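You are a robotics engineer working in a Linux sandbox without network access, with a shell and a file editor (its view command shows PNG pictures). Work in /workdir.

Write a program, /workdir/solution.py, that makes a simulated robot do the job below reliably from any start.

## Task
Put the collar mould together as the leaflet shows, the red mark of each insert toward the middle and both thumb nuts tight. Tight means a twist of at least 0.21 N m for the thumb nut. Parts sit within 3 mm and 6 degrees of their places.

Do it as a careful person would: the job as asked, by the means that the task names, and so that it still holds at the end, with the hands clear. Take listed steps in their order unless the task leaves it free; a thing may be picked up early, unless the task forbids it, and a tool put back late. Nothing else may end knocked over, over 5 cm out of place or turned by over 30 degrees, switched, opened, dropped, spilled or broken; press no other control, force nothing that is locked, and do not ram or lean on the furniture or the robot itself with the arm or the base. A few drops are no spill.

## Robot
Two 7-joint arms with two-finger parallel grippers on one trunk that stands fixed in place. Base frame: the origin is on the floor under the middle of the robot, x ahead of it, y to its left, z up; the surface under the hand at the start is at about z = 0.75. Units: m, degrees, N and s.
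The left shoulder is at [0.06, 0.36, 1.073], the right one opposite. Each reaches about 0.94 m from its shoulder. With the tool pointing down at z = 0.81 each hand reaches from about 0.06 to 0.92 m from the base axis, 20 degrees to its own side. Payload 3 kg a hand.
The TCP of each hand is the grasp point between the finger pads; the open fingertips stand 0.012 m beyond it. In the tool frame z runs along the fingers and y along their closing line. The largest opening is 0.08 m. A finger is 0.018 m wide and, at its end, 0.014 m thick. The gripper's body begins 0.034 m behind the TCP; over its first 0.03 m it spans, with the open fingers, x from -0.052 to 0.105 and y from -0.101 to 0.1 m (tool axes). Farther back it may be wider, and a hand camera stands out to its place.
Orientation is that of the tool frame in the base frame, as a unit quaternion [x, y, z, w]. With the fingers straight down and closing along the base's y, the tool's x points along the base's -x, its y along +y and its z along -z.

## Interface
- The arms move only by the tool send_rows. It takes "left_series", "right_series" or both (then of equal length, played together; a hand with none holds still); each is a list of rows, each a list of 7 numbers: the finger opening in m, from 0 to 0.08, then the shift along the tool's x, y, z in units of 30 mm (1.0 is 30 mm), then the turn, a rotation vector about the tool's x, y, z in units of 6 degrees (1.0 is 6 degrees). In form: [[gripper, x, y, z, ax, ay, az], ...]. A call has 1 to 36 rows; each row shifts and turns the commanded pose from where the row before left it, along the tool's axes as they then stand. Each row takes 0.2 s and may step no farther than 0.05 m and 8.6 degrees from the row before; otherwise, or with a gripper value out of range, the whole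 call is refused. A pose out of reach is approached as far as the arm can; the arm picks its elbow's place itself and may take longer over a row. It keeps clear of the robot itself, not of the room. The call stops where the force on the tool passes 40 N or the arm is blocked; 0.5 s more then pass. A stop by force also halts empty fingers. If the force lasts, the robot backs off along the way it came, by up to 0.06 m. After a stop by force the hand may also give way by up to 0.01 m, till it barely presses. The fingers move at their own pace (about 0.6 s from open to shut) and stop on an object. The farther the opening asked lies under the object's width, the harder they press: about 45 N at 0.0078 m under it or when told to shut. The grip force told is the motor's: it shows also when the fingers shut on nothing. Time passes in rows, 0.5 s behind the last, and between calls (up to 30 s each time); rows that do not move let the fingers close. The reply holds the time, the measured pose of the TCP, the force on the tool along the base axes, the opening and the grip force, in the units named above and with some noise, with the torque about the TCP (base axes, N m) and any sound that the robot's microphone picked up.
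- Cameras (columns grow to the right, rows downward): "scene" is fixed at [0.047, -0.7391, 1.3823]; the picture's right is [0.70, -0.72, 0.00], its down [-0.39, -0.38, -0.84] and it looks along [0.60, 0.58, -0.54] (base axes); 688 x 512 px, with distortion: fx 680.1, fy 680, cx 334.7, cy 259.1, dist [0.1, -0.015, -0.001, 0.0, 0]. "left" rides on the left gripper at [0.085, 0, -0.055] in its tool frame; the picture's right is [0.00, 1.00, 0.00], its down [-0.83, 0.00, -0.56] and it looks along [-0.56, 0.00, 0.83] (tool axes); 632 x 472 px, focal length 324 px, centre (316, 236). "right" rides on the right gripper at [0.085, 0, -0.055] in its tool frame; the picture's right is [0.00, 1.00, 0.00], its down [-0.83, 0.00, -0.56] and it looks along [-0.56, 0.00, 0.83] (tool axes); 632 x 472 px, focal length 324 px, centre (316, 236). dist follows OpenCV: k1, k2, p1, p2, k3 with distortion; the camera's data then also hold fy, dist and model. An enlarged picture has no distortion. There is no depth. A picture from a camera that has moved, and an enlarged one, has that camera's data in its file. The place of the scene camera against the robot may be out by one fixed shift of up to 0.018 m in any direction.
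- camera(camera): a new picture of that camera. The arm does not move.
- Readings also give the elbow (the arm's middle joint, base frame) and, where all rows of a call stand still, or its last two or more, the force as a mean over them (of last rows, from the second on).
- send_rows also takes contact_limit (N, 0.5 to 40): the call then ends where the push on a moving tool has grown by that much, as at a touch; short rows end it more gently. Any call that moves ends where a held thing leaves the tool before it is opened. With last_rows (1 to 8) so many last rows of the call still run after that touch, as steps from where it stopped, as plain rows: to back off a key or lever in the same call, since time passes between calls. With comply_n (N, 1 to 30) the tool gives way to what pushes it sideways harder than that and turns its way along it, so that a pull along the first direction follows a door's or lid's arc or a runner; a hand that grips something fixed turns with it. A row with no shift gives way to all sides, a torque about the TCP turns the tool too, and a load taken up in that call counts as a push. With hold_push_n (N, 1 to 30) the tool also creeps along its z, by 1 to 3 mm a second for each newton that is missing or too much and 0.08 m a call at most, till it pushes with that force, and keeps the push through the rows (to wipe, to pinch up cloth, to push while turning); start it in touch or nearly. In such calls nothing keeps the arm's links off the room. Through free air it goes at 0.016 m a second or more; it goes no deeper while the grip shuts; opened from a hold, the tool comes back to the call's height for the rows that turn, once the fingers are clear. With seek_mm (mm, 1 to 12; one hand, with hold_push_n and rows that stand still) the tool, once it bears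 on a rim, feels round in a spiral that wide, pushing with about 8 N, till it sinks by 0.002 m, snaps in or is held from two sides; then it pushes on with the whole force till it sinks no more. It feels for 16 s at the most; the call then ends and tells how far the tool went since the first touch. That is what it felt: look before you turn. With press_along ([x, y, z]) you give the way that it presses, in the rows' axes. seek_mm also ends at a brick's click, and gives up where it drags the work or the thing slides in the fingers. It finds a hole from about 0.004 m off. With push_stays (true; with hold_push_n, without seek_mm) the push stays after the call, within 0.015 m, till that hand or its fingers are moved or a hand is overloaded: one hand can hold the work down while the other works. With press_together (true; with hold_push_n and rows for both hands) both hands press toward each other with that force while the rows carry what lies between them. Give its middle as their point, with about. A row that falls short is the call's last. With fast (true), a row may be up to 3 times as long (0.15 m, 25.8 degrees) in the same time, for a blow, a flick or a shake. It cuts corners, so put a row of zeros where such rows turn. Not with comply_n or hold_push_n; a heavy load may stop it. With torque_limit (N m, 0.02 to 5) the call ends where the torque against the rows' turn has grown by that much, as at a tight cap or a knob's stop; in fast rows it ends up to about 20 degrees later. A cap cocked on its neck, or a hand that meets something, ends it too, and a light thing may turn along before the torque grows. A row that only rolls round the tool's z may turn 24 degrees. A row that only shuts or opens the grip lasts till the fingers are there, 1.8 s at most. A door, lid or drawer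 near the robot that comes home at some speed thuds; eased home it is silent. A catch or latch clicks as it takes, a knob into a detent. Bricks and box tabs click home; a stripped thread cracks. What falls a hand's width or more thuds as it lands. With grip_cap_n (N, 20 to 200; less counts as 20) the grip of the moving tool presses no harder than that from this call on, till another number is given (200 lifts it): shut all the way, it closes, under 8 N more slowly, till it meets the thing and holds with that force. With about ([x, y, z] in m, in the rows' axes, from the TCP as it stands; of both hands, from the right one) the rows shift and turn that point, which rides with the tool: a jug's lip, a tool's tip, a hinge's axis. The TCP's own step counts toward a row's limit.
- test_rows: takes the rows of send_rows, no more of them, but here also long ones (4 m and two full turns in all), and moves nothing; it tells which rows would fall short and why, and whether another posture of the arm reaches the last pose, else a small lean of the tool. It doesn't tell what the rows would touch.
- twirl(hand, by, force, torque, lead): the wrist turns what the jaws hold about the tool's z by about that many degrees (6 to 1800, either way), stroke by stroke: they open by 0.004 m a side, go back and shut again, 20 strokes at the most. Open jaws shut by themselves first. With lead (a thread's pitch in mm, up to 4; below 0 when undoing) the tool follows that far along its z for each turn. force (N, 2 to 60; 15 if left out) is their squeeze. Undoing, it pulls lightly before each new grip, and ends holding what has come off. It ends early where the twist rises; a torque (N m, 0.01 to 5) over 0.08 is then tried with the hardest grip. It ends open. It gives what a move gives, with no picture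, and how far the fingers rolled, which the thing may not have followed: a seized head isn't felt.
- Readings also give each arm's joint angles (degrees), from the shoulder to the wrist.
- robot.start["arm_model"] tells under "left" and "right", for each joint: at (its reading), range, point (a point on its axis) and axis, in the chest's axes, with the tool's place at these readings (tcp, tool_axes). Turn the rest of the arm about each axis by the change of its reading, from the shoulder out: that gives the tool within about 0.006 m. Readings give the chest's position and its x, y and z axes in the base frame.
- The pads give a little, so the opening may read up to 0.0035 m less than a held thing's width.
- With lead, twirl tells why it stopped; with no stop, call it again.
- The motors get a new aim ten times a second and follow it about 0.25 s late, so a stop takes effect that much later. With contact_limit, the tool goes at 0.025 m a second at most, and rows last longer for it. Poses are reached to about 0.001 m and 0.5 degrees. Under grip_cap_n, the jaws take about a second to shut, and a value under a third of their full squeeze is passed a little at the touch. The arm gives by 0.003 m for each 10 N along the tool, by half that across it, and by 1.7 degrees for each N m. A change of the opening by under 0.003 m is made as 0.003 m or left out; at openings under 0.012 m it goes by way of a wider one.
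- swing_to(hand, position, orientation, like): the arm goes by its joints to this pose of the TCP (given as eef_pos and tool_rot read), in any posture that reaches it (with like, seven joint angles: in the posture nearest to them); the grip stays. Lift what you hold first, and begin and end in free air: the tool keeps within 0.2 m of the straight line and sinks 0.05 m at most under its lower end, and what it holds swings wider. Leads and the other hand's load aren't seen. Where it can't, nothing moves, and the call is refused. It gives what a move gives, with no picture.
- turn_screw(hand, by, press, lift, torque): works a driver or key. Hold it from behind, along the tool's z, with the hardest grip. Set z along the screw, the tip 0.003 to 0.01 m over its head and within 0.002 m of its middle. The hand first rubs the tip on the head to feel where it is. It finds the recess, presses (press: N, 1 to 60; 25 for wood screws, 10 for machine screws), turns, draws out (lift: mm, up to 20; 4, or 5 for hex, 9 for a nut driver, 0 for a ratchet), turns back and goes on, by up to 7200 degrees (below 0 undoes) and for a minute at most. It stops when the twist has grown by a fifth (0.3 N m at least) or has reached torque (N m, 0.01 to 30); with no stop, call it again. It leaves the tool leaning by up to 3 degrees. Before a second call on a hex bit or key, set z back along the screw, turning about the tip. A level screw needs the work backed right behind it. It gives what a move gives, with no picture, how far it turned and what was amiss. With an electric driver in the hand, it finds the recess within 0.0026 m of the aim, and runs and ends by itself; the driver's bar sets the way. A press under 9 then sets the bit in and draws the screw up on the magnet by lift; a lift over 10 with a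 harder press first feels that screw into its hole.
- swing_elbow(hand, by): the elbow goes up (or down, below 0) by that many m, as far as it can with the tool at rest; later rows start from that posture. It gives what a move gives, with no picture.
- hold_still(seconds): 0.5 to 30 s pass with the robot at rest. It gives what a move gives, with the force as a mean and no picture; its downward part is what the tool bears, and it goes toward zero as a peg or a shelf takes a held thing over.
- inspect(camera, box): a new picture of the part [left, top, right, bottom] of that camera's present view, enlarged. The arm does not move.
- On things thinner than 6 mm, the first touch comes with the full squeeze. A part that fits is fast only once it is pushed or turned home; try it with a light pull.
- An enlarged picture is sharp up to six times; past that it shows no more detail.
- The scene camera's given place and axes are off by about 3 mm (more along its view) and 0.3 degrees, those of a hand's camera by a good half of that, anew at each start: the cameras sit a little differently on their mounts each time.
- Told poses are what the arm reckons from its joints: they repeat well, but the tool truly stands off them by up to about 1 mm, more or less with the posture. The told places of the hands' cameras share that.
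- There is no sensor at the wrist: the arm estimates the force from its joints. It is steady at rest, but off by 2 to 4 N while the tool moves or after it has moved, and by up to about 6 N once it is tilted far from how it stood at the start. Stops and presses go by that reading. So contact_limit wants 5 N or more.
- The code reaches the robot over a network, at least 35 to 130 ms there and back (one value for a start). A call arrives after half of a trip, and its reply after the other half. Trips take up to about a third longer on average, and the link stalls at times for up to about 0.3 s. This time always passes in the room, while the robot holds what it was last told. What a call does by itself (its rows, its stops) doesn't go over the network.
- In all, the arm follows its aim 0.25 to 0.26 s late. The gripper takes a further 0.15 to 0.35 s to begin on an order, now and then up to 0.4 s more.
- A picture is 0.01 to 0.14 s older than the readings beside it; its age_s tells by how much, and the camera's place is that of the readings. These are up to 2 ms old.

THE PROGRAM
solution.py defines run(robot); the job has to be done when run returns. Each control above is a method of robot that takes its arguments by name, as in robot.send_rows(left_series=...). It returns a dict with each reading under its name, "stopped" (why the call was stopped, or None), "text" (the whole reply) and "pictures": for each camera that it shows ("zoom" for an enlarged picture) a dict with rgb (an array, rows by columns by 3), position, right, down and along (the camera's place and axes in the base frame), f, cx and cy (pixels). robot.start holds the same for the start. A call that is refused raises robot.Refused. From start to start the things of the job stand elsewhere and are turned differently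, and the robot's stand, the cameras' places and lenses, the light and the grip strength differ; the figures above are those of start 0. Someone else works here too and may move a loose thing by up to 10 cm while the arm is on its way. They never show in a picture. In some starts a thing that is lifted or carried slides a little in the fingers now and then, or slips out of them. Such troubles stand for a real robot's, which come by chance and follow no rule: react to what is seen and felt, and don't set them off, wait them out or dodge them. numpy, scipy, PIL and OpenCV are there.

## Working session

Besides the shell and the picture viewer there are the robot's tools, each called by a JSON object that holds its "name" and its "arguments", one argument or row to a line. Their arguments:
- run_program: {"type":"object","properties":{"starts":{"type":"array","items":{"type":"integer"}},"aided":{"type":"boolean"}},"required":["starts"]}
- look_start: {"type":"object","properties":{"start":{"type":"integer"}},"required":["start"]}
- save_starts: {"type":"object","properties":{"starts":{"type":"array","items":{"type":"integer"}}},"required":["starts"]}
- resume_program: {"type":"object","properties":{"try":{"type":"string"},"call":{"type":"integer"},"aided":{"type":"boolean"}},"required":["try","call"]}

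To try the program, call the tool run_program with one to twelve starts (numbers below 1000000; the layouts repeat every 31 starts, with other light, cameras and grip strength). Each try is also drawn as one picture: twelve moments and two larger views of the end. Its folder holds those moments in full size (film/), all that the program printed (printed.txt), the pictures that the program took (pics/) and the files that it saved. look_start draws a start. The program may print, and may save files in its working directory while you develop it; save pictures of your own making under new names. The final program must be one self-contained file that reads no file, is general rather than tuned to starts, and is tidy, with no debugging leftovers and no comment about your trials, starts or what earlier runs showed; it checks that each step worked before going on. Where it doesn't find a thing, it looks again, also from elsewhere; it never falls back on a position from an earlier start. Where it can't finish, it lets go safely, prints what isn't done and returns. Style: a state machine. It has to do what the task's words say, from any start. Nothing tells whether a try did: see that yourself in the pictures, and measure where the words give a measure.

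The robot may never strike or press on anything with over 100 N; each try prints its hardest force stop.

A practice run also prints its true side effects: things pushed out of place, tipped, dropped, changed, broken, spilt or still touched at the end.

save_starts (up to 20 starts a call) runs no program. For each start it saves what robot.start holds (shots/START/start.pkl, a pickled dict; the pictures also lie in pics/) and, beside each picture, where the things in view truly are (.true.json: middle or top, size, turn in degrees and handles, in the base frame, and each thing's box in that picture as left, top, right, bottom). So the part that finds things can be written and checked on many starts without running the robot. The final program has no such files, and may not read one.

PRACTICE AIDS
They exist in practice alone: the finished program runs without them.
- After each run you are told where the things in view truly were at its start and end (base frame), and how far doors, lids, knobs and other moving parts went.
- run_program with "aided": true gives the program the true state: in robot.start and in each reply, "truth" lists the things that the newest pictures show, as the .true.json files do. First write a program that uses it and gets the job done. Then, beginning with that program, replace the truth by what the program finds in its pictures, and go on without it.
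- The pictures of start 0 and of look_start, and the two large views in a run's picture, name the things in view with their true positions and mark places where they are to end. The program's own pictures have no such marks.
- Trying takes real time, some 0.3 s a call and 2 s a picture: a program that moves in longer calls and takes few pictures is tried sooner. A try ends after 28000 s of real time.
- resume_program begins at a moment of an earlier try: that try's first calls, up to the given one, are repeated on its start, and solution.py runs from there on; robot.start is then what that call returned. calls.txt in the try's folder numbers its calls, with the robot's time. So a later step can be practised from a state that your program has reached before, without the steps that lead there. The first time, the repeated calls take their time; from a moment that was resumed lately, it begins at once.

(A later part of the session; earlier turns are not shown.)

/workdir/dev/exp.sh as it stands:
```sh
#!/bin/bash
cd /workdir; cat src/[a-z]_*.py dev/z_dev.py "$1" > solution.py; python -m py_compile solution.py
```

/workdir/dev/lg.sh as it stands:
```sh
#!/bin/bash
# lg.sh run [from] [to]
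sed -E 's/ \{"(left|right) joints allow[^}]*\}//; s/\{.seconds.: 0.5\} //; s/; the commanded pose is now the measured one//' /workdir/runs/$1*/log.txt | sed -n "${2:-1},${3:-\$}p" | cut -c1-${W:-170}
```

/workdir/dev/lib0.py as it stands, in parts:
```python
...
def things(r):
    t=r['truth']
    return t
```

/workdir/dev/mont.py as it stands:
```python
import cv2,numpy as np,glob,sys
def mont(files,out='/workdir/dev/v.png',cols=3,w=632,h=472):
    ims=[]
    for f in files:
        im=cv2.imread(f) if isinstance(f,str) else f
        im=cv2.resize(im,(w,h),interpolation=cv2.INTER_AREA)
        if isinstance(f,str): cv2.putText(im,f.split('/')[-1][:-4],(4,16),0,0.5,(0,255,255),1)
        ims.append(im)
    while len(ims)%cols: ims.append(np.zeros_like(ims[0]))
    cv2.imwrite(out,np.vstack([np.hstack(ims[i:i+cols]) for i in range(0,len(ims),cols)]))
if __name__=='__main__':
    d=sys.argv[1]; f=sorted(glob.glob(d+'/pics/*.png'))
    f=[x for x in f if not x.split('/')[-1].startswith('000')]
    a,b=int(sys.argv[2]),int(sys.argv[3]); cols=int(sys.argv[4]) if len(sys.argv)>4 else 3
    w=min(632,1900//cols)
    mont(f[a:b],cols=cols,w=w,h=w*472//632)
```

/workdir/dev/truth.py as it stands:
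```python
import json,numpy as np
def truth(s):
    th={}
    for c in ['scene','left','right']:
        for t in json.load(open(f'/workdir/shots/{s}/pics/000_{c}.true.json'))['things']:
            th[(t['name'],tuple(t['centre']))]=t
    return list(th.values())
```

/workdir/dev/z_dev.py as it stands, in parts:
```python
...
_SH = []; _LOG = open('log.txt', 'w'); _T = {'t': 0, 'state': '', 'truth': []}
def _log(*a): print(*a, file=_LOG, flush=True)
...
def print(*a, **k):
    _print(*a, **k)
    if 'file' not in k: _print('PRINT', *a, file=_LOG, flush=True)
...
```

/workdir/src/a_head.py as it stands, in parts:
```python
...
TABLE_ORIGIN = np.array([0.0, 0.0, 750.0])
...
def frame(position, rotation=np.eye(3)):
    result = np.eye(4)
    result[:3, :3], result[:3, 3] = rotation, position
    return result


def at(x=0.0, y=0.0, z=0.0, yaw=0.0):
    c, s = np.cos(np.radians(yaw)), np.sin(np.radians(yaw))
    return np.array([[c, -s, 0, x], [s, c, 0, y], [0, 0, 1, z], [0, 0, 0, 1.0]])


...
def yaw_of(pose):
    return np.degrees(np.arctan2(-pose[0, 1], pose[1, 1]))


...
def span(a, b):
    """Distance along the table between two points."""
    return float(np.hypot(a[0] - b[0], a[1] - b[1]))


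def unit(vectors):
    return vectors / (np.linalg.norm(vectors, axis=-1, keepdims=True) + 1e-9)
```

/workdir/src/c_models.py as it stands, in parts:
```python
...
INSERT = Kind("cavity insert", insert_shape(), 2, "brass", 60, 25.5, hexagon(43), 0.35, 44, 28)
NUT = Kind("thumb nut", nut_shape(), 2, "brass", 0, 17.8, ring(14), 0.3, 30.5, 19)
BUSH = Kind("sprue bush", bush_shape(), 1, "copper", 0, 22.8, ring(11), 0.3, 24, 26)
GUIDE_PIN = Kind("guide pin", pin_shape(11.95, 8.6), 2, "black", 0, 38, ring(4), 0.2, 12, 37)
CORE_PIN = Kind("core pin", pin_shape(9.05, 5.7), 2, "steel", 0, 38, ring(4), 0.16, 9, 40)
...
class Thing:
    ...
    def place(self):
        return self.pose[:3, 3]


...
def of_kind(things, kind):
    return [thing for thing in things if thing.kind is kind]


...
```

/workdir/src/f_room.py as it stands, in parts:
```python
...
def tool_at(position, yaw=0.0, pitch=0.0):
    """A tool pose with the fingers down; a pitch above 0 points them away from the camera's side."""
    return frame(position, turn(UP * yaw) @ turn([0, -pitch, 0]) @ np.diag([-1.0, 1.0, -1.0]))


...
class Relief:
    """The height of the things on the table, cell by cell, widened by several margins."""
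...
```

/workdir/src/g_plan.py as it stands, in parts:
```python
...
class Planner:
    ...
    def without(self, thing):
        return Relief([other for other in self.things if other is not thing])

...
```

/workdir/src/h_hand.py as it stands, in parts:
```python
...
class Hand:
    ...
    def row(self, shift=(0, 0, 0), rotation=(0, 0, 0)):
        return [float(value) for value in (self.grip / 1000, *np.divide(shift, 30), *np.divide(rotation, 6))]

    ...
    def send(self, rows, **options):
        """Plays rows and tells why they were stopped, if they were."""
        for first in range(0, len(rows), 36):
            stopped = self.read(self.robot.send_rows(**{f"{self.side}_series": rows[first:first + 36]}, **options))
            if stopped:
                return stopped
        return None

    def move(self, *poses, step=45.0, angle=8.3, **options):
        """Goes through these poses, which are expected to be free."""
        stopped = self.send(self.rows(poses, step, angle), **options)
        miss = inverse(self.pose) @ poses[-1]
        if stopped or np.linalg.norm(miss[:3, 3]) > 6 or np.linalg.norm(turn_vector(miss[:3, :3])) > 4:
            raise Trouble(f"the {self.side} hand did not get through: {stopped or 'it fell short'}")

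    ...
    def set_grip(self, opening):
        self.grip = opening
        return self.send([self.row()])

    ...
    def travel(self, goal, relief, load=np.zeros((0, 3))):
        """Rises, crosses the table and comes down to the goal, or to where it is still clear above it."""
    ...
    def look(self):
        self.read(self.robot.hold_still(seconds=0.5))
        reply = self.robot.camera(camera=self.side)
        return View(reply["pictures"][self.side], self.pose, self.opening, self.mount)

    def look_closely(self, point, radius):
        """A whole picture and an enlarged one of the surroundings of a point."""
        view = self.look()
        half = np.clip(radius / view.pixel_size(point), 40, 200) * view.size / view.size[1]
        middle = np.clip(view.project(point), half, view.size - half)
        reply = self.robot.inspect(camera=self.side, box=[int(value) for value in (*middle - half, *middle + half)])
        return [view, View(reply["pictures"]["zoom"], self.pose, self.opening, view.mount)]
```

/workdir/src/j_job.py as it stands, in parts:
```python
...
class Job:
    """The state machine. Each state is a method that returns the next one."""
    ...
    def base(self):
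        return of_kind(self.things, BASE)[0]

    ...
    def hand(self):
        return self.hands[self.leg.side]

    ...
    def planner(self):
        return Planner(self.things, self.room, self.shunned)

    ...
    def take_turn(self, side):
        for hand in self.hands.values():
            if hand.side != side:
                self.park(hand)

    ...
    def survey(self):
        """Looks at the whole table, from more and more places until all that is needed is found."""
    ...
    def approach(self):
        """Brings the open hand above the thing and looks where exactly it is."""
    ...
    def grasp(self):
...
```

```bash
cd /workdir && cat dev/dv.py; cat dev/x5.py; W=150 dev/lg.sh 022_start14 | grep -A48 "^SCREW" | head -75
```

```text
import glob,pickle,json,sys,os
src=''.join(open(f).read() for f in sorted(glob.glob('/workdir/src/[a-z]_*.py')))
DBG=[]
exec(compile(src,'sol','exec'))
from mont import mont
def mkview(t,opening=80.,mount=None):
    return View(t[1],frame(t[2]*1000-TABLE_ORIGIN,t[3]),opening,mount)
def startview(s,side):
    r=pickle.load(open(f'/workdir/shots/{s}/start.pkl','rb'))
    return View(r['pictures'][side],frame(np.array(r[side+'_eef_pos'])*1000-TABLE_ORIGIN,Rotation.from_quat(r[side+'_tool_rot']).as_matrix()),r[side+'_opening']*1000)
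def rect(v,pose,xr,yr,s=10,gain=1.5,g=5):
    xs=np.arange(xr[0],xr[1],1/s); ys=np.arange(yr[1],yr[0],-1/s)
    X=np.stack(np.broadcast_arrays(xs[None,:],ys[:,None],0.),-1)
    im=np.clip(sample(v.rgb,v.project(apply(pose,X)))*gain,0,255).astype(np.uint8)[:,:,::-1].copy()
    for x in np.arange(np.ceil(xr[0]/g)*g,xr[1],g):
        u=int(round((x-xr[0])*s))
        if x%max(2*g,10 if s<10 else 0)==0: cv2.putText(im,'%d'%x,(u-8,12),0,.4,(0,255,255))
        for y in np.arange(np.ceil(yr[0]/g)*g,yr[1],g):
            w=int(round((yr[1]-y)*s)); cv2.circle(im,(u,w),1,(0,255,255),-1)
            if u<g*s and y%(2*g)==0: cv2.putText(im,'%d'%y,(2,w+4),0,.4,(0,255,255))
    return im
def overlay(v,items,k=1,gain=1.4,covered=True):
    im=cv2.resize(np.clip(v.rgb*gain,0,255).astype(np.uint8)[:,:,::-1],None,fx=k,fy=k,interpolation=cv2.INTER_CUBIC)
    for shape,pose in items:
        for u in v.edges(shape,pose,covered)[1]:
            cv2.circle(im,tuple(np.round(((u+.5)*k-.5)*16).astype(int)),14,(0,255,0),-1,cv2.LINE_AA,4)
    return im
def stack(ims,cols):
    h=max(i.shape[0] for i in ims); w=max(i.shape[1] for i in ims)
    ims=[np.pad(i,((0,h-i.shape[0]),(0,w-i.shape[1]),(0,0))) for i in ims]
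    while len(ims)%cols: ims.append(ims[0]*0)
    cv2.imwrite('/workdir/dev/v.png',np.vstack([np.hstack(ims[i:i+cols]) for i in range(0,len(ims),cols)]))
from scipy.optimize import least_squares
def refine(make,par,data,iters=4,window=.9,fixed=(),sig=3.):
    """data: list of (views,pose,leeway,axes,covered,args); jointly adjusts the shape's numbers and the poses"""
    par=dict(par); keys=[k for k in par if k not in fixed]; poses=[d[1] for d in data]; p0=dict(par)
    for it in range(iters):
        H=np.eye(len(keys))/sig**2; b=np.array([p0[k]-par[k] for k in keys])/sig**2; fr=[]
        for n,(views,start,lee,axes,cov,args) in enumerate(data):
            sh=make(par,*args); poses[n],q=fit(views,sh,poses[n],lee,1.2,axes,cov); pose=poses[n]; fr.append(q)
            alts=[make({**par,k:par[k]+.01},*args) for k in keys]
            Js=[];Ks=[];os_=[];ws=[]
            for v in views:
                eye=apply(inverse(pose),v.eye)
                def allpts(s):
                    t=Shape(); t.points,t.tangents,t.sunken,t.stems=s.points,s.tangents,s.sunken,s.stems; return t.seen_from(eye)
                P,T=allpts(sh); sunk=np.r_[sh.sunken,np.zeros(len(P)-len(sh.sunken),bool)]
                vis=sunk|~sh.hides(P,eye,-.4); W=apply(pose,P); px=v.project(W); vis&=v.inside(px)
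                if cov: vis&=~v.cover.hides(W,v.eye,1.)
                if vis.sum()<6: continue
                W=W[vis]; px=px[vis]; nr=unit(v.project(W+.2*T[vis]@pose[:3,:3].T)-px)[:,::-1]*[-1,1]
                size=v.pixel_size(W.mean(0)); win=max(1.5,window/size); o,c=v.nearest_edges(px,nr,win)
                sl=np.stack([((v.project(W+.1*a)-px)*nr).sum(1)*10 for a in np.eye(3)],1)
                Js.append(np.hstack([sl@axes,np.radians(np.cross(W-pose[:3,3],sl))@axes]))
                K=[]
                for a in alts:
                    Q=allpts(a)[0]
                    K.append(((v.project(apply(pose,Q[vis]))-px)*nr).sum(1)*100 if len(Q)==len(P) else np.zeros(len(px)))
                Ks.append(np.stack(K,1)); os_.append(o); ws.append(c/(1+(o/(.5*win))**2)**2/(4*max(1,.4/size)**2))
            if not Js: continue
            J=np.vstack(Js);K=np.vstack(Ks);o=np.concatenate(os_);w=np.concatenate(ws)
            lee=np.array(lee,float)+1e-6; A=J.T@(J*w[:,None])+np.diag(1/lee**2); B=J.T@(K*w[:,None])
            ch=np.r_[axes.T@(pose[:3,3]-start[:3,3]),axes.T@turn_vector(pose[:3,:3]@start[:3,:3].T)]
            H+=K.T@(K*w[:,None])-B.T@np.linalg.solve(A,B); b+=K.T@(w*o)-B.T@np.linalg.solve(A,J.T@(w*o)-ch/lee**2)
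        d=np.linalg.solve(H,b)
        for k,x in zip(keys,d): par[k]+=float(np.clip(x,-.7,.7))
        print({k:round(x,2) for k,x in par.items()},'found %.2f min %.2f'%(np.mean(fr),np.min(fr)))
    return par,poses
np.set_printoptions(precision=2,suppress=True,linewidth=200)
def side_of(t): return t[1].get('camera') or None
def tpose(t):
    return at(t['centre'][0]*1000,t['centre'][1]*1000,round(t['foot_top_z'][0]*1000-750),t['yaw'])
_M={}
def mount_of(s,side):
    if (s,side) not in _M: _M[s,side]=find_mount([startview(s,side)])
    return _M[s,side]
def best_side(t,s):
    """which hand took this stored picture"""
    v=mkview(t); return v
KIND={'mould base':'base','cavity insert':'insert','core pin':'core pin','guide pin':'guide pin','cover plate':'plate','sprue bush':'bush','thumb nut':'nut','pin block':'block','leaflet':'leaflet'}
def tp(t): return tpose(t)@at(0,-96,0) if t['name']=='leaflet' else tpose(t)
def load_surveys():
    out=[]
    for s,ms,T in pickle.load(open('/workdir/dev/sv.pkl','rb')):
        S=pickle.load(open(f'/workdir/runs/009_start{s}/sh.pkl','rb'))
        out.append((s,[mkview(t,80,m) for t,m in zip(S,ms)],T))
    return out

def _run(robot):
    _print(robot.start['right_grasp_force'],robot.start['left_grasp_force'],robot.start['right_opening'],robot.start['left_opening'])
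    s='right' if robot.start['right_grasp_force']>robot.start['left_grasp_force'] else 'left'; robot.side=s
    _print([robot.send_rows(**{s+'_series':[[0,0,0,0,0,0,0]]*3},**k)[s+'_grasp_force'] for k in ({},{'grip_cap_n':200},{})])
SCREW t=262 call 226
  #227 266.7 r send_17  (740.6 -64.5 117.5 y-161.5 t0.1) o37.2 F[-2  0  1] T0.06 el[ 346 -291  464]  
  #228 267.8 r swing0 {'by': 0.2} (740.7 -64.8 117.6 y-161.7 t0.1) o37.2 F[ 0 -1  1] T0.05 el[ 337 -269  471]  
  #229 268.8 r hold_0 (740.6 -64.9 117.5 y-161.7 t0.1) o37.2 F[ 0 -1  1] T0.05 el[ 337 -268  471]  
    fit v[63] n2266 (645.0 -42.6 -0.5 y166.8 t0.0) moved [-0.9 -0.7 -0.5] share 0.73
  #231 270.2 r send_2  (740.7 -64.9 97.4 y-161.7 t0.1) o37.2 F[-1 -2  1] T0.10 el[ 341 -267  461]  
  #232 271.6 r send_4 {'contact_limit': 9} (740.9 -65.0 81.3 y-161.7 t0.1) o37.2 F[0 0 1] T0.10 el[ 345 -266  453]  
  #233 272.8 r send_1  (740.6 -64.7 81.3 y-161.7 t0.5) o30.0 F[0 2 1] T0.19 el[ 344 -267  454]  
  #234 276.6 r send_11 {'hold_push_n': 4, 'torque_limit': 0.35} (740.3 -64.4 80.3 y-61.8 t0.3) o30.0 F[-4  0  3] T0.05 el[ 306 -180  441]  
  #235 281.2 r send_13  (740.9 -64.8 79.4 y-161.2 t0.2) o30.0 F[-1  2  1] T0.11 el[ 349 -277  449]  
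  #236 284.3 r send_12 {'torque_limit': 0.35} (740.0 -64.4 78.6 y-61.7 t0.5) o30.0 F[-4  0  2] T0.12 el[ 307 -181  440]  
  #237 288.7 r send_13  (741.2 -64.5 78.9 y-161.5 t0.3) o30.4 F[0 3 2] T0.05 el[ 349 -277  450]  
  #238 291.7 r send_12 {'torque_limit': 0.35} (740.1 -64.2 77.9 y-61.2 t0.5) o30.4 F[-4  3  5] T0.09 el[ 306 -180  440]  
  #239 296.5 r send_13  (741.2 -64.7 77.0 y-161.7 t0.5) o30.4 F[-1  0  1] T0.05 el[ 350 -279  448]  
  #240 299.5 r send_12 {'torque_limit': 0.35} (740.1 -64.4 76.0 y-62.1 t0.4) o30.0 F[-4  1  2] T0.11 el[ 307 -181  439]  
  #241 304.1 r send_13  (740.9 -65.1 76.4 y-161.4 t0.4) o30.0 F[-1  0  1] T0.14 el[ 351 -280  448]  
  #242 307.1 r send_12 {'torque_limit': 0.35} (740.2 -64.7 75.3 y-61.8 t0.4) o30.0 F[-7  0  2] T0.11 el[ 309 -183  440]  
  #243 311.3 r send_13  (741.0 -64.8 74.3 y-161.0 t0.1) o30.0 F[-2  3  2] T0.10 el[ 351 -277  447]  
  #244 314.3 r send_12 {'torque_limit': 0.35} (740.3 -64.9 73.7 y-61.3 t0.5) o30.0 F[-6  0  4] T0.19 el[ 307 -181  438]  
  #245 318.3 r send_13  (740.4 -65.2 73.5 y-161.4 t0.2) o30.4 F[-1  0  1] T0.02 el[ 352 -280  446]  
  #246 321.3 r send_12 {'torque_limit': 0.35} (740.3 -65.3 72.8 y-61.8 t0.5) o30.4 F[-5  0  1] T0.17 el[ 308 -180  437]  
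  #247 325.9 r send_13  (741.1 -64.8 72.2 y-161.4 t0.2) o30.4 F[-2 -2  2] T0.09 el[ 352 -278  445]  
  #248 328.9 r send_12 {'torque_limit': 0.35} (740.2 -64.6 71.3 y-61.6 t0.1) o30.4 F[-3 -3  1] T-0.08 el[ 308 -180  436]  
  #249 333.1 r send_13  (740.7 -65.0 72.1 y-161.1 t0.4) o30.0 F[0 1 0] T0.08 el[ 352 -280  446]  
  #250 335.6 r send_12 {'torque_limit': 0.35} (740.7 -64.8 71.2 y45.5 t0.4) o30.0 F[1 1 0] T0.00 el[ 327 -221  450] stopped in row 8 (right hand): the
  #251 339.2 r send_9  (740.8 -65.0 70.8 y-161.4 t0.2) o30.8 F[ 0 -1  1] T0.05 el[ 352 -281  445]  
  #252 340.6 r send_4  (740.4 -65.6 71.7 y108.6 t0.0) o30.4 F[ 0 -3  0] T0.13 el[ 339 -248  450]  
  #253 343.6 r send_6  (741.5 -64.8 71.6 y-161.2 t0.4) o30.4 F[2 1 1] T0.23 el[ 353 -282  444]  
  #254 356.7 r twirl0 {'by': 40, 'force': 45, 'torque': 0.27} (741.4 -65.0 71.4 y-179.5 t0.0) o47.1 F[-1 -1  1] T0.05 el[ 351 -275  445] the twist at 
  #255 358.0 r send_1  (741.4 -65.0 71.4 y-179.5 t0.0) o42.9 F[-1 -1  1] T0.05 el[ 351 -275  445]  
  #256 359.6 r send_5  (740.9 -65.0 116.3 y-179.5 t0.0) o42.9 F[-1  0  1] T0.06 el[ 342 -279  467]  
  #257 360.7 r hold_0 (741.0 -64.9 116.7 y-179.5 t0.0) o42.9 F[-2  0  1] T0.04 el[ 342 -279  467]  
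    fit v[64] n2138 (645.0 -42.5 -0.3 y166.9 t0.0) moved [-0.7  0.2 -0.3] share 0.66
    fit v[64, 65] n128 (740.8 -64.9 53.6 y166.9 t0.4) moved [ 0.1 -0.2 -0.1] share 0.83
PRINT thumb nut tight
CHOOSE t=361 call 259
  #260 test {'every row is in reach': ''}
  #261 test {'every row is in reach': ''}
  leg thumb nut right cost 0.0 grasp (765.4 -453.3 19.0 y60.0 t0.0) goal (549.3 -20.2 63.0 y1.9 t0.0) seat
APPROACH t=361 call 261
  #262 364.9 r send_15  (765.4 -453.6 95.7 y59.6 t0.3) o42.9 F[-2  0 -1] T0.03 el[ 340 -378  491]  
  #263 365.9 r send_2  (765.2 -453.3 65.1 y60.3 t0.5) o42.9 F[ 0 -1  2] T0.08 el[ 348 -378  476]  
  #264 367.0 r hold_0 (765.2 -453.0 64.5 y60.3 t0.5) o42.9 F[ 0 -2  1] T0.09 el[ 348 -378  476]  
    fit v[66, 67] n128 (766.6 -453.3 -0.0 y-0.0 t0.0) moved [-0.2 -0.  -0. ] share 0.84
GRASP t=367 call 266
  #267 368.4 r send_3  (766.6 -454.9 36.2 y60.3 t0.2) o42.9 F[ 0 -1  1] T0.13 el[ 357 -381  458]  
  #268 369.9 r send_4 {'contact_limit': 9} (766.9 -451.9 18.6 y59.9 t0.3) o42.9 F[ 2 -1  1] T0.05 el[ 361 -380  448]  
  #269 371.6 r send_1  (766.4 -452.3 18.7 y59.9 t0.2) o30.0 F[-1 -1  0] T0.09 el[ 361 -380  448]  
CARRY t=372 call 269
--
SCREW t=385 call 282
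  #283 389.5 r send_18  (549.4 -20.3 117.6 y-150.1 t0.1) o36.9 F[0 0 2] T0.20 el[ 259 -287  571]  
  #284 390.4 r swing0 {'by': 0.2} (549.4 -20.5 117.8 y-150.2 t0.1) o36.9 F[ 0 -1  2] T0.17 el[ 259 -286  571]  
  #285 391.5 r hold_0 (549.4 -20.5 117.8 y-150.2 t0.1) o36.9 F[ 0 -1  2] T0.17 el[ 259 -286  571]  
    fit v[72] n2394 (646.2 -43.6 0.1 y166.4 t0.0) moved [ 0.2 -0.3  0.1] share 0.78
  #287 392.9 r send_2  (550.8 -20.3 98.1 y-150.2 t0.1) o36.9 F[ 0 -2  1] T0.12 el[ 269 -283  562]  
  #288 394.3 r send_4 {'contact_limit': 9} (551.3 -20.3 82.3 y-150.2 t0.1) o36.9 F[-1  0  1] T0.12 el[ 277 -280  554]  
  #289 395.5 r send_1  (550.7 -19.2 82.1 y-150.1 t0.5) o30.4 F[-2  1  1] T0.23 el[ 277 -281  554]  
  #290 399.3 r send_11 {'hold_push_n': 4, 'torque_limit': 0.35} (549.1 -18.9 81.3 y-50.6 t0.1) o30.4 F[-7  1  3] T0.13 el[ 210 -184  554]  
  #291 403.9 r send_13  (550.4 -19.2 80.6 y-149.8 t0.3) o30.0 F[-2  2  0] T0.14 el[ 284 -291  550]  
  #292 406.9 r send_12 {'torque_limit': 0.35} (549.0 -18.9 79.6 y-50.1 t0.0) o30.0 F[-5  3  1] T0.08 el[ 211 -184  553]  
  #293 411.5 r send_13  (549.9 -19.7 79.2 y-150.2 t0.3) o30.0 F[-2  1  0] T0.04 el[ 285 -291  550]  
  #294 414.5 r send_12 {'torque_limit': 0.35} (549.4 -19.5 78.4 y-50.7 t0.1) o30.0 F[-6  2  0] T0.15 el[ 211 -183  552]  
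  #295 419.3 r send_13  (549.8 -19.9 78.5 y-149.7 t0.4) o30.0 F[-3  2  2] T0.08 el[ 285 -291  549]  
  #296 422.3 r send_12 {'torque_limit': 0.35} (549.3 -19.2 77.4 y-50.1 t0.0) o30.0 F[-7  0  2] T0.07 el[ 211 -183  552]  
  #297 427.1 r send_13  (550.4 -19.6 77.1 y-149.9 t0.3) o30.4 F[-1  1  2] T0.10 el[ 285 -289  549]  
  #298 430.1 r send_12 {'torque_limit': 0.35} (549.4 -19.3 76.0 y-50.4 t0.2) o30.4 F[-6 -1  2] T0.10 el[ 212 -182  551]  
  #299 434.9 r send_13  (549.8 -19.8 76.1 y-149.9 t0.4) o30.4 F[-1  1  2] T0.17 el[ 287 -291  548]  
  #300 437.9 r send_12 {'torque_limit': 0.35} (549.5 -19.4 75.0 y-50.3 t0.2) o30.4 F[-6  2  2] T0.03 el[ 213 -183  551]  
  #301 443.3 r send_13  (550.8 -19.5 75.0 y-149.7 t0.2) o30.0 F[-2  2  1] T0.22 el[ 291 -296  545]  
  #302 446.3 r send_12 {'torque_limit': 0.35} (549.2 -19.4 74.1 y-49.9 t0.0) o30.0 F[-6  1  2] T0.04 el[ 218 -189  552]  
  #303 450.9 r send_13  (550.4 -19.6 74.2 y-149.9 t0.4) o30.0 F[-1  3  0] T0.07 el[ 294 -301  543]  
  #304 453.9 r send_12 {'torque_limit': 0.35} (549.3 -19.5 73.4 y-50.4 t0.1) o30.0 F[-5  0  0] T0.05 el[ 219 -189  552]  
  #305 458.5 r send_13  (550.2 -20.0 72.8 y-150.0 t0.0) o30.0 F[-1  0  1] T0.04 el[ 296 -302  542]  
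  #306 460.7 r send_12 {'torque_limit': 0.35} (549.7 -20.9 72.0 y84.6 t0.2) o30.0 F[-5 -1  0] T0.02 el[ 260 -247  555] stopped in row 7 (right hand): 
```

```bash
cd /workdir && for f in runs/016_start0 runs/018_start3 runs/018_start4 runs/020_start8 runs/022_start7 runs/022_start8; do echo == $f; grep -B4 "^  #.*left the tool" $f/log.txt | sed -E 's/\{"(left|right) joints.*//; s/el\[[^]]*\]//' | cut -c1-130 | head -12; done; grep -A3 "^CARRY" runs/022_start8/log.txt | tail -5 | cut -c1-130
```

```text
== runs/016_start0
  #177 210.4 l send_5 {'hold_push_n': 10, 'seek_mm': 3} (618.3 -28.0 72.6 y-168.9 t4.0) o55.9 F[-2  0 -3] T0.10  stopped in row 5 
  #178 227.5 l send_5 {'hold_push_n': 10, 'seek_mm': 3} (618.4 -26.4 70.6 y-167.4 t3.5) o55.9 F[-1  4  6] T-1.49   
  #179 231.9 l send_5 {'hold_push_n': 10, 'seek_mm': 3} (617.0 -23.4 70.1 y-164.6 t5.4) o56.2 F[ 2 -3 -1] T-0.51  stopped in row 5
CARRY t=232 call 179
  #180 233.5 l send_2  (617.9 -22.6 105.0 y-164.0 t5.4) o0.0 F[-1  0  0] T-0.06  stopped in row 2 (left hand): the held thing left
== runs/018_start3
  #21 33.7 r send_4 {'contact_limit': 9} (563.1 -81.6 27.4 y-19.6 t0.3) o60.0 F[0 1 1] T0.10   
  #22 35.4 r send_1  (563.3 -81.5 27.4 y-19.6 t0.4) o43.7 F[1 1 2] T0.04   
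CARRY t=35 call 22
  #23 36.6 r send_3  (562.8 -82.2 81.5 y-19.6 t0.5) o43.7 F[ 1 -1 -4] T-0.10   
  #24 37.8 r send_14  (582.7 -87.9 82.4 y0.5 t0.0) o12.5 F[ 1 -1  1] T-0.09  stopped in row 3 (right hand): the held thing left th
--
    fit v[80] n1638 (705.0 -77.1 0.2 y91.5 t0.0) moved [0.  0.1 0.2] share 0.18
PRINT aim: the mould base is not where it was
RECOVER t=496 call 393
  #394 497.6 l send_2  (643.0 -88.7 100.5 y-87.1 t10.4) o55.7 F[ 0  0 -5] T-0.17   {'stops so far': 1}
  #395 500.5 l send_9  (773.0 293.2 101.9 y-154.6 t9.9) o0.0 F[-1  1  0] T-0.15  stopped in row 9 (left hand): the held thing left
== runs/018_start4
  #43 52.4 l send_3  (633.6 333.0 43.1 y50.4 t0.3) o59.8 F[-2 -2  2] T0.07   
  #44 53.8 l send_4 {'contact_limit': 9} (633.9 331.8 28.2 y50.3 t0.3) o59.8 F[-2 -2  2] T0.15   
  #45 55.5 l send_1  (633.9 331.8 28.3 y50.3 t0.4) o43.8 F[-2 -2  2] T0.18   
CARRY t=56 call 45
  #46 56.7 l send_3  (633.6 331.7 82.2 y50.3 t0.5) o33.6 F[-1 -1  2] T-0.10  stopped in row 3 (left hand): the held thing left the
--
    fit v[84] n1638 (566.1 -45.7 -0.4 y150.3 t0.0) moved [-0.1 -0.7 -0.4] share 0.45
PRINT aim: the mould base is not where it was
RECOVER t=434 call 385
  #386 434.9 l send_1  (601.9 17.7 73.0 y-30.3 t0.2) o55.7 F[-1 -2 -4] T-0.24   
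  #387 436.7 l send_5  (604.5 223.6 74.4 y-17.2 t0.3) o0.0 F[ 0 -2  1] T0.16  stopped in row 5 (left hand): the held thing left th
--
== runs/020_start8
  #2 51.7 r send_2  (744.9 -20.8 43.0 y17.0 t0.3) o16.0 F[  8   4 -14] T0.07   
  #3 52.6 r send_2  (744.4 -21.2 43.8 y17.0 t0.6) o16.0 F[  8   4 -18] T0.11   
  #4 53.6 r send_2  (742.9 -21.4 46.7 y17.0 t0.7) o16.0 F[  4   3 -21] T-0.04   
  #5 54.5 r send_2  (742.9 -21.6 53.0 y17.0 t0.8) o15.6 F[-4  1 -7] T0.12   
  #6 55.1 r send_20  (743.9 -21.1 63.8 y17.9 t0.4) o0.0 F[0 1 0] T0.05  stopped in row 1 (right hand): the held thing left the too
== runs/022_start7
CARRY t=402 call 314
  #315 403.2 l send_1  (639.3 145.4 89.7 y-65.4 t0.7) o29.7 F[ 0  0 -4] T-0.10  stopped in row 1 (left hand): the force on the too
PRINT carry: the left hand did not get through: stopped in row 1 (left hand): the force on the tool passed its limit at 40 N (the 
RECOVER t=403 call 315
  #316 404.2 l send_1  (639.4 145.8 100.2 y-65.3 t0.7) o0.0 F[ 0 -1  0] T0.13  stopped in row 1 (left hand): the held thing left t
--
  #338 437.3 l send_3  (640.1 144.6 96.5 y-64.7 t0.1) o42.1 F[ 1  0 -1] T0.12   {'stops so far': '2, the hardest at 40 N'}
  #339 438.6 l send_4 {'contact_limit': 9} (638.4 145.3 79.2 y-65.3 t0.4) o42.1 F[0 0 0] T0.21   {'stops so far': '2, the hardest 
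  #340 440.3 l send_1  (638.8 145.5 79.4 y-65.3 t0.4) o29.9 F[2 0 0] T0.22   {'stops so far': '2, the hardest at 40 N'}
CARRY t=440 call 340
  #341 441.3 l send_1  (638.8 145.3 99.9 y-65.3 t0.5) o0.0 F[0 0 0] T0.08  stopped in row 1 (left hand): the held thing left the t
--
== runs/022_start8
  #263 341.7 r send_3  (807.5 -172.8 40.2 y60.3 t0.1) o36.0 F[ 0 -1  2] T0.07   
  #264 342.9 r send_3 {'contact_limit': 9} (807.7 -172.7 25.3 y59.7 t0.2) o36.0 F[ 0 -2  1] T-0.04   
  #265 344.0 r send_1  (807.8 -172.6 25.5 y59.7 t0.3) o23.2 F[ 0 -1  1] T-0.06   
CARRY t=344 call 265
  #266 345.5 r send_3  (807.8 -172.7 91.9 y59.7 t0.3) o0.0 F[-2 -1  0] T-0.07  stopped in row 3 (right hand): the held thing left 
--
CARRY t=344 call 265
  #266 345.5 r send_3  (807.8 -172.7 91.9 y59.7 t0.3) o0.0 F[-2 -1  0] T-0.07 el[ 365 -301  423] stopped in row 3 (right hand): th
PRINT carry: the right hand did not get through: stopped in row 3 (right hand): the held thing left the tool; the commanded pose i
RECOVER t=346 call 266
```

```bash
cd /workdir && cat > dev/x6.py <<'EOF'

def _run(robot):
    job = Job(robot); job.survey()
    rng = np.random.default_rng(int(abs(job.base.place[0]) * 10))
    todo = [t for k in (BUSH, NUT, GUIDE_PIN, CORE_PIN, INSERT) for t in of_kind(job.things, k)]
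    for n, thing in enumerate(todo):
        try:
            pl = job.planner()
            legs = pl.legs(thing.kind, thing.pose, thing.pose, pl.without(thing), False)
            if not legs or legs[0].cost > 3: continue
            job.leg = legs[0]; job.leg.thing = thing; job.take_turn(job.leg.side)
            if job.approach() != job.grasp: continue
            job.grasp(); h = job.hand
            h.move(at(z=58) @ h.pose, step=25)
            p = h.pose[:3, 3]
            if thing.kind is CORE_PIN or (thing.kind is INSERT and n % 2):
                if n % 2: q = (job.base.pose @ at(rng.uniform(-60, 60), rng.uniform(-35, 35)))[:3, 3]; z = 115
                else: q = p + unit((job.base.place - p) * [1, 1, 0]) * 60; z = p[2]
                h.move(at(z=z - p[2]) @ h.pose); h.move(frame([q[0], q[1], z], h.pose[:3, :3]))
            if thing.kind in (NUT, INSERT) and not n % 2:
                h.move(tool_at(h.pose[:3, 3], yaw_of(h.pose), -rng.uniform(35, 55)))
            h.grip = 70.; h.send([h.row((0, 0, -8), (0, 0, 0))] + [h.row((0, 12, -4))] * 2)
            job.hold = None; job.things.remove(thing)
        except (Trouble, robot.Refused) as e:
            print('skip', e); job.hand.set_grip(70.)
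    _T['state'] = 'high'
    x = min(job.base.place[0] - 40, 720)
    for ys in ((160, -160), (290, -340)):
        for (side, h), y in zip(job.hands.items(), ys):
            h.grip = 80.; h.travel(tool_at([max(x, 430), y, 325], 0, -8), Relief(job.things)); h.look()
    _T['state'] = 'close'
    seen = {}
    for s in _SH[-4:]:
        for t in s[5]: seen[t['name'], round(t['centre'][0], 2), round(t['centre'][1], 2)] = t
    for t in seen.values():
        _log('TRUTH', t)
        if any(w in t['name'] for w in ('pin', 'nut', 'bush', 'insert')) and 'block' not in t['name']:
            c = np.array(t['centre']) * 1000 - TABLE_ORIGIN
            if c[2] < -5 or any(span(c, o.place) < 5 for o in job.things): continue
            side = 'left' if c[1] > 0 else 'right'; h = job.hands[side]
            try:
                job.take_turn(side); h.grip = 60.
                h.travel(tool_at([c[0] - 10, c[1], c[2] + 85], 0, 0), Relief(job.things)); h.look_closely(c, 45)
            except (Trouble, robot.Refused) as e: print('skip', e)
EOF
dev/exp.sh dev/x6.py; python - <<'EOF'
import pickle
S=pickle.load(open('/workdir/runs/022_start8/sh.pkl','rb'))
print(len(S),[s[0] for s in S[-14:]], S[-1][5][:1])
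EOF
cat shots/8/pics/*left.true.json | head -c 900; cat dev/t13.py | head -30
```

```text
82 ['check', 'check', 'approach', 'approach', 'survey', 'survey', 'survey', 'survey', 'survey', 'survey', 'survey', 'survey', 'survey', 'survey'] []
{"time_s": 0.0, "things": [{"name": "mould base", "centre": [0.745, -0.02, 0.785], "size": [0.24, 0.096, 0.07], "yaw": -163.0, "tilt": 0, "foot_top_z": [0.75, 0.82], "box": [0, 75, 188, 307]}, {"name": "cavity insert", "centre": [0.752, 0.147, 0.763], "size": [0.051, 0.044, 0.026], "yaw": 174.0, "tilt": 0, "foot_top_z": [0.75, 0.776], "box": [222, 186, 267, 237]}, {"name": "core pin", "centre": [0.818, -0.245, 0.774], "size": [0.009, 0.009, 0.041], "yaw": -84.0, "tilt": 0, "foot_top_z": [0.754, 0.795]}, {"name": "guide pin", "centre": [0.647, -0.31, 0.77], "size": [0.012, 0.012, 0.041], "yaw": -71.0, "tilt": 0, "foot_top_z": [0.75, 0.791]}, {"name": "cavity insert", "centre": [0.821, 0.366, 0.763], "size": [0.051, 0.044, 0.026], "yaw": -131.0, "tilt": 0, "foot_top_z": [0.75, 0.776], "box": [409, 238, 457, 282]}, {"name": "core pin", "centre": [0.822, -0.284, 0.774], "size": [0.009, 0.009from dv import *
from truth import truth
import time,plot
TB=pickle.load(open('table.pkl','rb'))
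SVT={s-31:T for s,m,T in pickle.load(open('sv.pkl','rb'))}
K={k.name:k for k in KINDS}
def world(s):
    T=SVT.get(s) if s in SVT and s not in (2,4) else truth(s); th=[Thing(K[t['name']],tp(t),K[t['name']].shape) for t in T if t['name'] in K]
    if not of_kind(th,BLOCK):
        a,b=sorted(of_kind(th,CORE_PIN),key=lambda t:-t.place[1]); d=unit(b.place-a.place)
        th.append(Thing(BLOCK,at(*(a.place+84.5*d)[:2],0,np.degrees(np.arctan2(d[1],d[0]))),BLOCK.shape))
    if not of_kind(th,LEAFLET):
        b=of_kind(th,BASE)[0]; x=apply(b.pose,lifted(BASE.face,0))[:,0].max()+22
        x=max([x]+[t.place[0]+35 for t in th if abs(t.place[1]-b.place[1]+100)<225])
        th.append(Thing(LEAFLET,at(x,b.place[1]-100,0,-90),LEAFLET.shape))
    return th
def room_of(th):
    P=np.vstack([apply(t.pose,t.shape.corners()) for t in th if t.kind is not LEAFLET])[:,:2]
    return np.array([P.min(0),P.max(0)])
def sim(s,th=None):
    th=th or world(s); room=room_of(th); seats=leaflet_steps(); base=of_kind(th,BASE)[0]; out=[]; t0=time.time()
    P=Planner(th,room)
    def nm(l): return '%s%s:%.1f'%(l.side[0].upper(),'' if abs(l.grasp[2,2])>.99 else '~%d'%np.degrees(np.arccos(-l.grasp[2,2])).round(),l.cost)
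    for rep in range(3):
        pull=P.best_pull(seats)
        if not pull: break
        goal=pull.way[-1]; out.append('%.0fs pull@%d %s %d'%(time.time()-t0,pull.handle,(goal[:2,3]-base.place[:2]).round(),round(wrap(yaw_of(goal)-yaw_of(base.pose)))))
        while np.abs(goal-base.pose).max()>.01:
            L=P.toward_pull(pull,seats)
            if not L: out.append('NOWAY'); break
```

{"name": "run_program", "arguments": {
  "starts": [3,5,12,14],
  "aided": true
}}

```text
start 3: the program ran to its end; ended at 184 s after 153 calls; force stops 0; side effects: none; picture: runs/026_start3/film.png
truly, at the start (base frame, m): mould base middle [0.672, -0.081, 0.785], turned -90.0 degrees; cavity insert middle [0.561, -0.081, 0.763], turned -19.0 degrees; core pin middle [0.685, -0.272, 0.774], turned -90.0 degrees; guide pin middle [0.741, -0.415, 0.77], turned 92.0 degrees; cavity insert middle [0.697, 0.126, 0.763], turned -121.0 degrees; core pin middle [0.685, -0.311, 0.774], turned -90.0 degrees; guide pin middle [0.827, -0.366, 0.77], turned 14.0 degrees; cover plate middle [0.773, 0.293, 0.756], turned 26.0 degrees; sprue bush middle [0.763, -0.181, 0.761], turned 80.0 degrees; thumb nut middle [0.604, -0.24, 0.759], turned -23.0 degrees; thumb nut middle [0.537, -0.378, 0.759], turned -35.0 degrees; pin block middle [0.685, -0.356, 0.758], turned -90.0 degrees
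truly, at the end (base frame, m): mould base middle [0.672, -0.081, 0.785], turned -90.0 degrees; core pin middle [0.685, -0.272, 0.774], turned 15.0 degrees; guide pin middle [0.768, -0.438, 0.756], turned 48.0 degrees; cavity insert middle [0.631, 0.232, 0.763], turned -175.0 degrees; guide pin middle [0.82, -0.36, 0.756], turned 53.0 degrees; cover plate middle [0.773, 0.293, 0.756], turned 26.0 degrees; sprue bush middle [0.764, -0.181, 0.761], turned 80.0 degrees; thumb nut middle [0.603, -0.241, 0.763], turned -25.0 degrees; thumb nut middle [0.538, -0.357, 0.766], turned 1.0 degrees; pin block middle [0.685, -0.356, 0.758], turned -90.0 degrees
skip the right hand did not get through: stopped in row 3 (right hand): the held thing left the tool; the commanded pose is now the measured one
skip the right hand did not get through: stopped in row 3 (right hand): the held thing left the tool; the commanded pose is now the measured one
skip the left hand did not get through: it fell short
t=183

start 5: the program ran to its end; ended at 130 s after 107 calls; force stops 0; side effects: none; picture: runs/026_start5/film.png
truly, at the start (base frame, m): mould base middle [0.59, -0.032, 0.785], turned 101.0 degrees; cavity insert middle [0.667, 0.144, 0.763], turned -167.0 degrees; core pin middle [0.627, -0.196, 0.774], turned -85.0 degrees; guide pin middle [0.788, -0.403, 0.77], turned 153.0 degrees; cavity insert middle [0.802, 0.238, 0.763], turned -16.0 degrees; core pin middle [0.63, -0.235, 0.774], turned -85.0 degrees; guide pin middle [0.559, -0.356, 0.77], turned 161.0 degrees; cover plate middle [0.521, 0.241, 0.756], turned -105.0 degrees; sprue bush middle [0.485, -0.451, 0.761], turned 160.0 degrees; thumb nut middle [0.745, -0.319, 0.759], turned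 -92.0 degrees; thumb nut middle [0.512, -0.332, 0.759], turned 137.0 degrees; leaflet middle [0.848, -0.028, 0.883], turned -84.0 degrees; pin block middle [0.634, -0.28, 0.758], turned -85.0 degrees
truly, at the end (base frame, m): mould base middle [0.59, -0.032, 0.785], turned 101.0 degrees; cavity insert middle [0.564, -0.071, 0.793], turned -167.0 degrees; core pin middle [0.579, -0.179, 0.755], turned 109.0 degrees; guide pin middle [0.785, -0.388, 0.756], turned -168.0 degrees; cavity insert middle [0.772, 0.281, 0.763], turned -44.0 degrees; core pin middle [0.581, 0.008, 0.771], turned 107.0 degrees; guide pin middle [0.57, -0.368, 0.756], turned -136.0 degrees; cover plate middle [0.521, 0.241, 0.756], turned -105.0 degrees; sprue bush middle [0.525, -0.479, 0.761], turned -51.0 degrees; thumb nut middle [0.718, -0.345, 0.766], turned -44.0 degrees; thumb nut middle [0.512, -0.332, 0.759], turned 137.0 degrees; leaflet middle [0.86, -0.072, 0.883], turned -87.0 degrees; pin block middle [0.634, -0.28, 0.758], turned -85.0 degrees
skip the right hand did not get through: it fell short
skip the left hand did not get through: it fell short
Traceback (most recent call last):
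  File "solution.py", line 1559, in run
    try: _run(_Spy(robot))
         ~~~~^^^^^^^^^^^^^
  File "solution.py", line 1591, in _run
    h.grip = 80.; h.travel(tool_at([max(x, 430), y, 325], 0, -8), Relief(job.things)); h.look()
                  ~~~~~~~~^^^^^^^^^^^^^^^^^^^^^^^^^^^^^^^^^^^^^^^^^^^^^^^^^^^^^^^^^^^
  File "solution.py", line 1092, in travel
    self.move(raised, step=25)
    ~~~~~~~~~^^^^^^^^^^^^^^^^^
  File "solution.py", line 1051, in move
    raise Trouble(f"the {self.side} hand did not get through: {stopped or 'it fell short'}")
<run_path>.Trouble: the left hand did not get through: it fell short

t=130

start 12: the program ran to its end; ended at 194 s after 162 calls; force stops 0; side effects: none; picture: runs/026_start12/film.png
truly, at the start (base frame, m): mould base middle [0.66, 0.171, 0.785], turned 168.0 degrees; cavity insert middle [0.739, 0.302, 0.763], turned 155.0 degrees; core pin middle [0.673, -0.013, 0.774], turned -82.0 degrees; guide pin middle [0.53, -0.137, 0.77], turned 67.0 degrees; cavity insert middle [0.756, 0.379, 0.763], turned 178.0 degrees; core pin middle [0.678, -0.051, 0.774], turned -82.0 degrees; guide pin middle [0.563, 0.049, 0.77], turned -89.0 degrees; cover plate middle [0.567, 0.45, 0.756], turned -96.0 degrees; sprue bush middle [0.797, -0.149, 0.761], turned 13.0 degrees; thumb nut middle [0.643, 0.042, 0.759], turned -160.0 degrees; thumb nut middle [0.581, -0.268, 0.759], turned -144.0 degrees; pin block middle [0.684, -0.096, 0.758], turned -82.0 degrees
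truly, at the end (base frame, m): mould base middle [0.66, 0.171, 0.785], turned 168.0 degrees; core pin middle [0.678, 0.162, 0.78], turned -152.0 degrees; guide pin middle [0.502, -0.132, 0.756], turned 83.0 degrees; cavity insert middle [0.696, 0.163, 0.788], turned 76.0 degrees; core pin middle [0.687, 0.018, 0.755], turned -55.0 degrees; guide pin middle [0.538, 0.048, 0.756], turned -87.0 degrees; sprue bush middle [0.797, -0.149, 0.761], turned 13.0 degrees; thumb nut middle [0.648, 0.045, 0.759], turned -163.0 degrees; thumb nut middle [0.59, -0.269, 0.763], turned -133.0 degrees; pin block middle [0.684, -0.096, 0.758], turned -82.0 degrees
skip the left hand did not get through: it fell short
t=194

start 14: the program ran to its end; ended at 179 s after 155 calls; force stops 0; side effects: none; picture: runs/026_start14/film.png
truly, at the start (base frame, m): mould base middle [0.645, -0.043, 0.785], turned -13.0 degrees; cavity insert middle [0.736, 0.171, 0.763], turned -32.0 degrees; core pin middle [0.654, -0.194, 0.774], turned -116.0 degrees; guide pin middle [0.751, -0.315, 0.77], turned 5.0 degrees; cavity insert middle [0.804, 0.299, 0.763], turned 28.0 degrees; core pin middle [0.637, -0.229, 0.774], turned -116.0 degrees; guide pin middle [0.797, -0.282, 0.77], turned -150.0 degrees; cover plate middle [0.572, 0.212, 0.756], turned -84.0 degrees; sprue bush middle [0.685, -0.402, 0.761], turned -164.0 degrees; thumb nut middle [0.613, -0.427, 0.759], turned 129.0 degrees; thumb nut middle [0.767, -0.453, 0.759], turned -150.0 degrees; pin block middle [0.618, -0.27, 0.758], turned -116.0 degrees; leaflet middle [0.902, -0.026, 0.883], turned -93.0 degrees
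truly, at the end (base frame, m): mould base middle [0.645, -0.043, 0.785], turned -13.0 degrees; cavity insert middle [0.685, -0.054, 0.793], turned -32.0 degrees; core pin middle [0.638, -0.121, 0.755], turned -135.0 degrees; guide pin middle [0.769, -0.329, 0.756], turned 50.0 degrees; cavity insert middle [0.799, 0.306, 0.763], turned 26.0 degrees; core pin middle [0.646, -0.073, 0.8], turned -116.0 degrees; guide pin middle [0.797, -0.293, 0.756], turned -156.0 degrees; cover plate middle [0.572, 0.212, 0.756], turned -84.0 degrees; sprue bush middle [0.684, -0.401, 0.761], turned -164.0 degrees; thumb nut middle [0.593, -0.44, 0.759], turned 126.0 degrees; thumb nut middle [0.818, -0.405, 0.759], turned 56.0 degrees; pin block middle [0.618, -0.27, 0.758], turned -116.0 degrees; leaflet middle [0.902, -0.026, 0.883], turned -93.0 degrees
skip the left hand did not get through: stopped in row 3 (left hand): the held thing left the tool; the commanded pose is now the measured one
t=179
```

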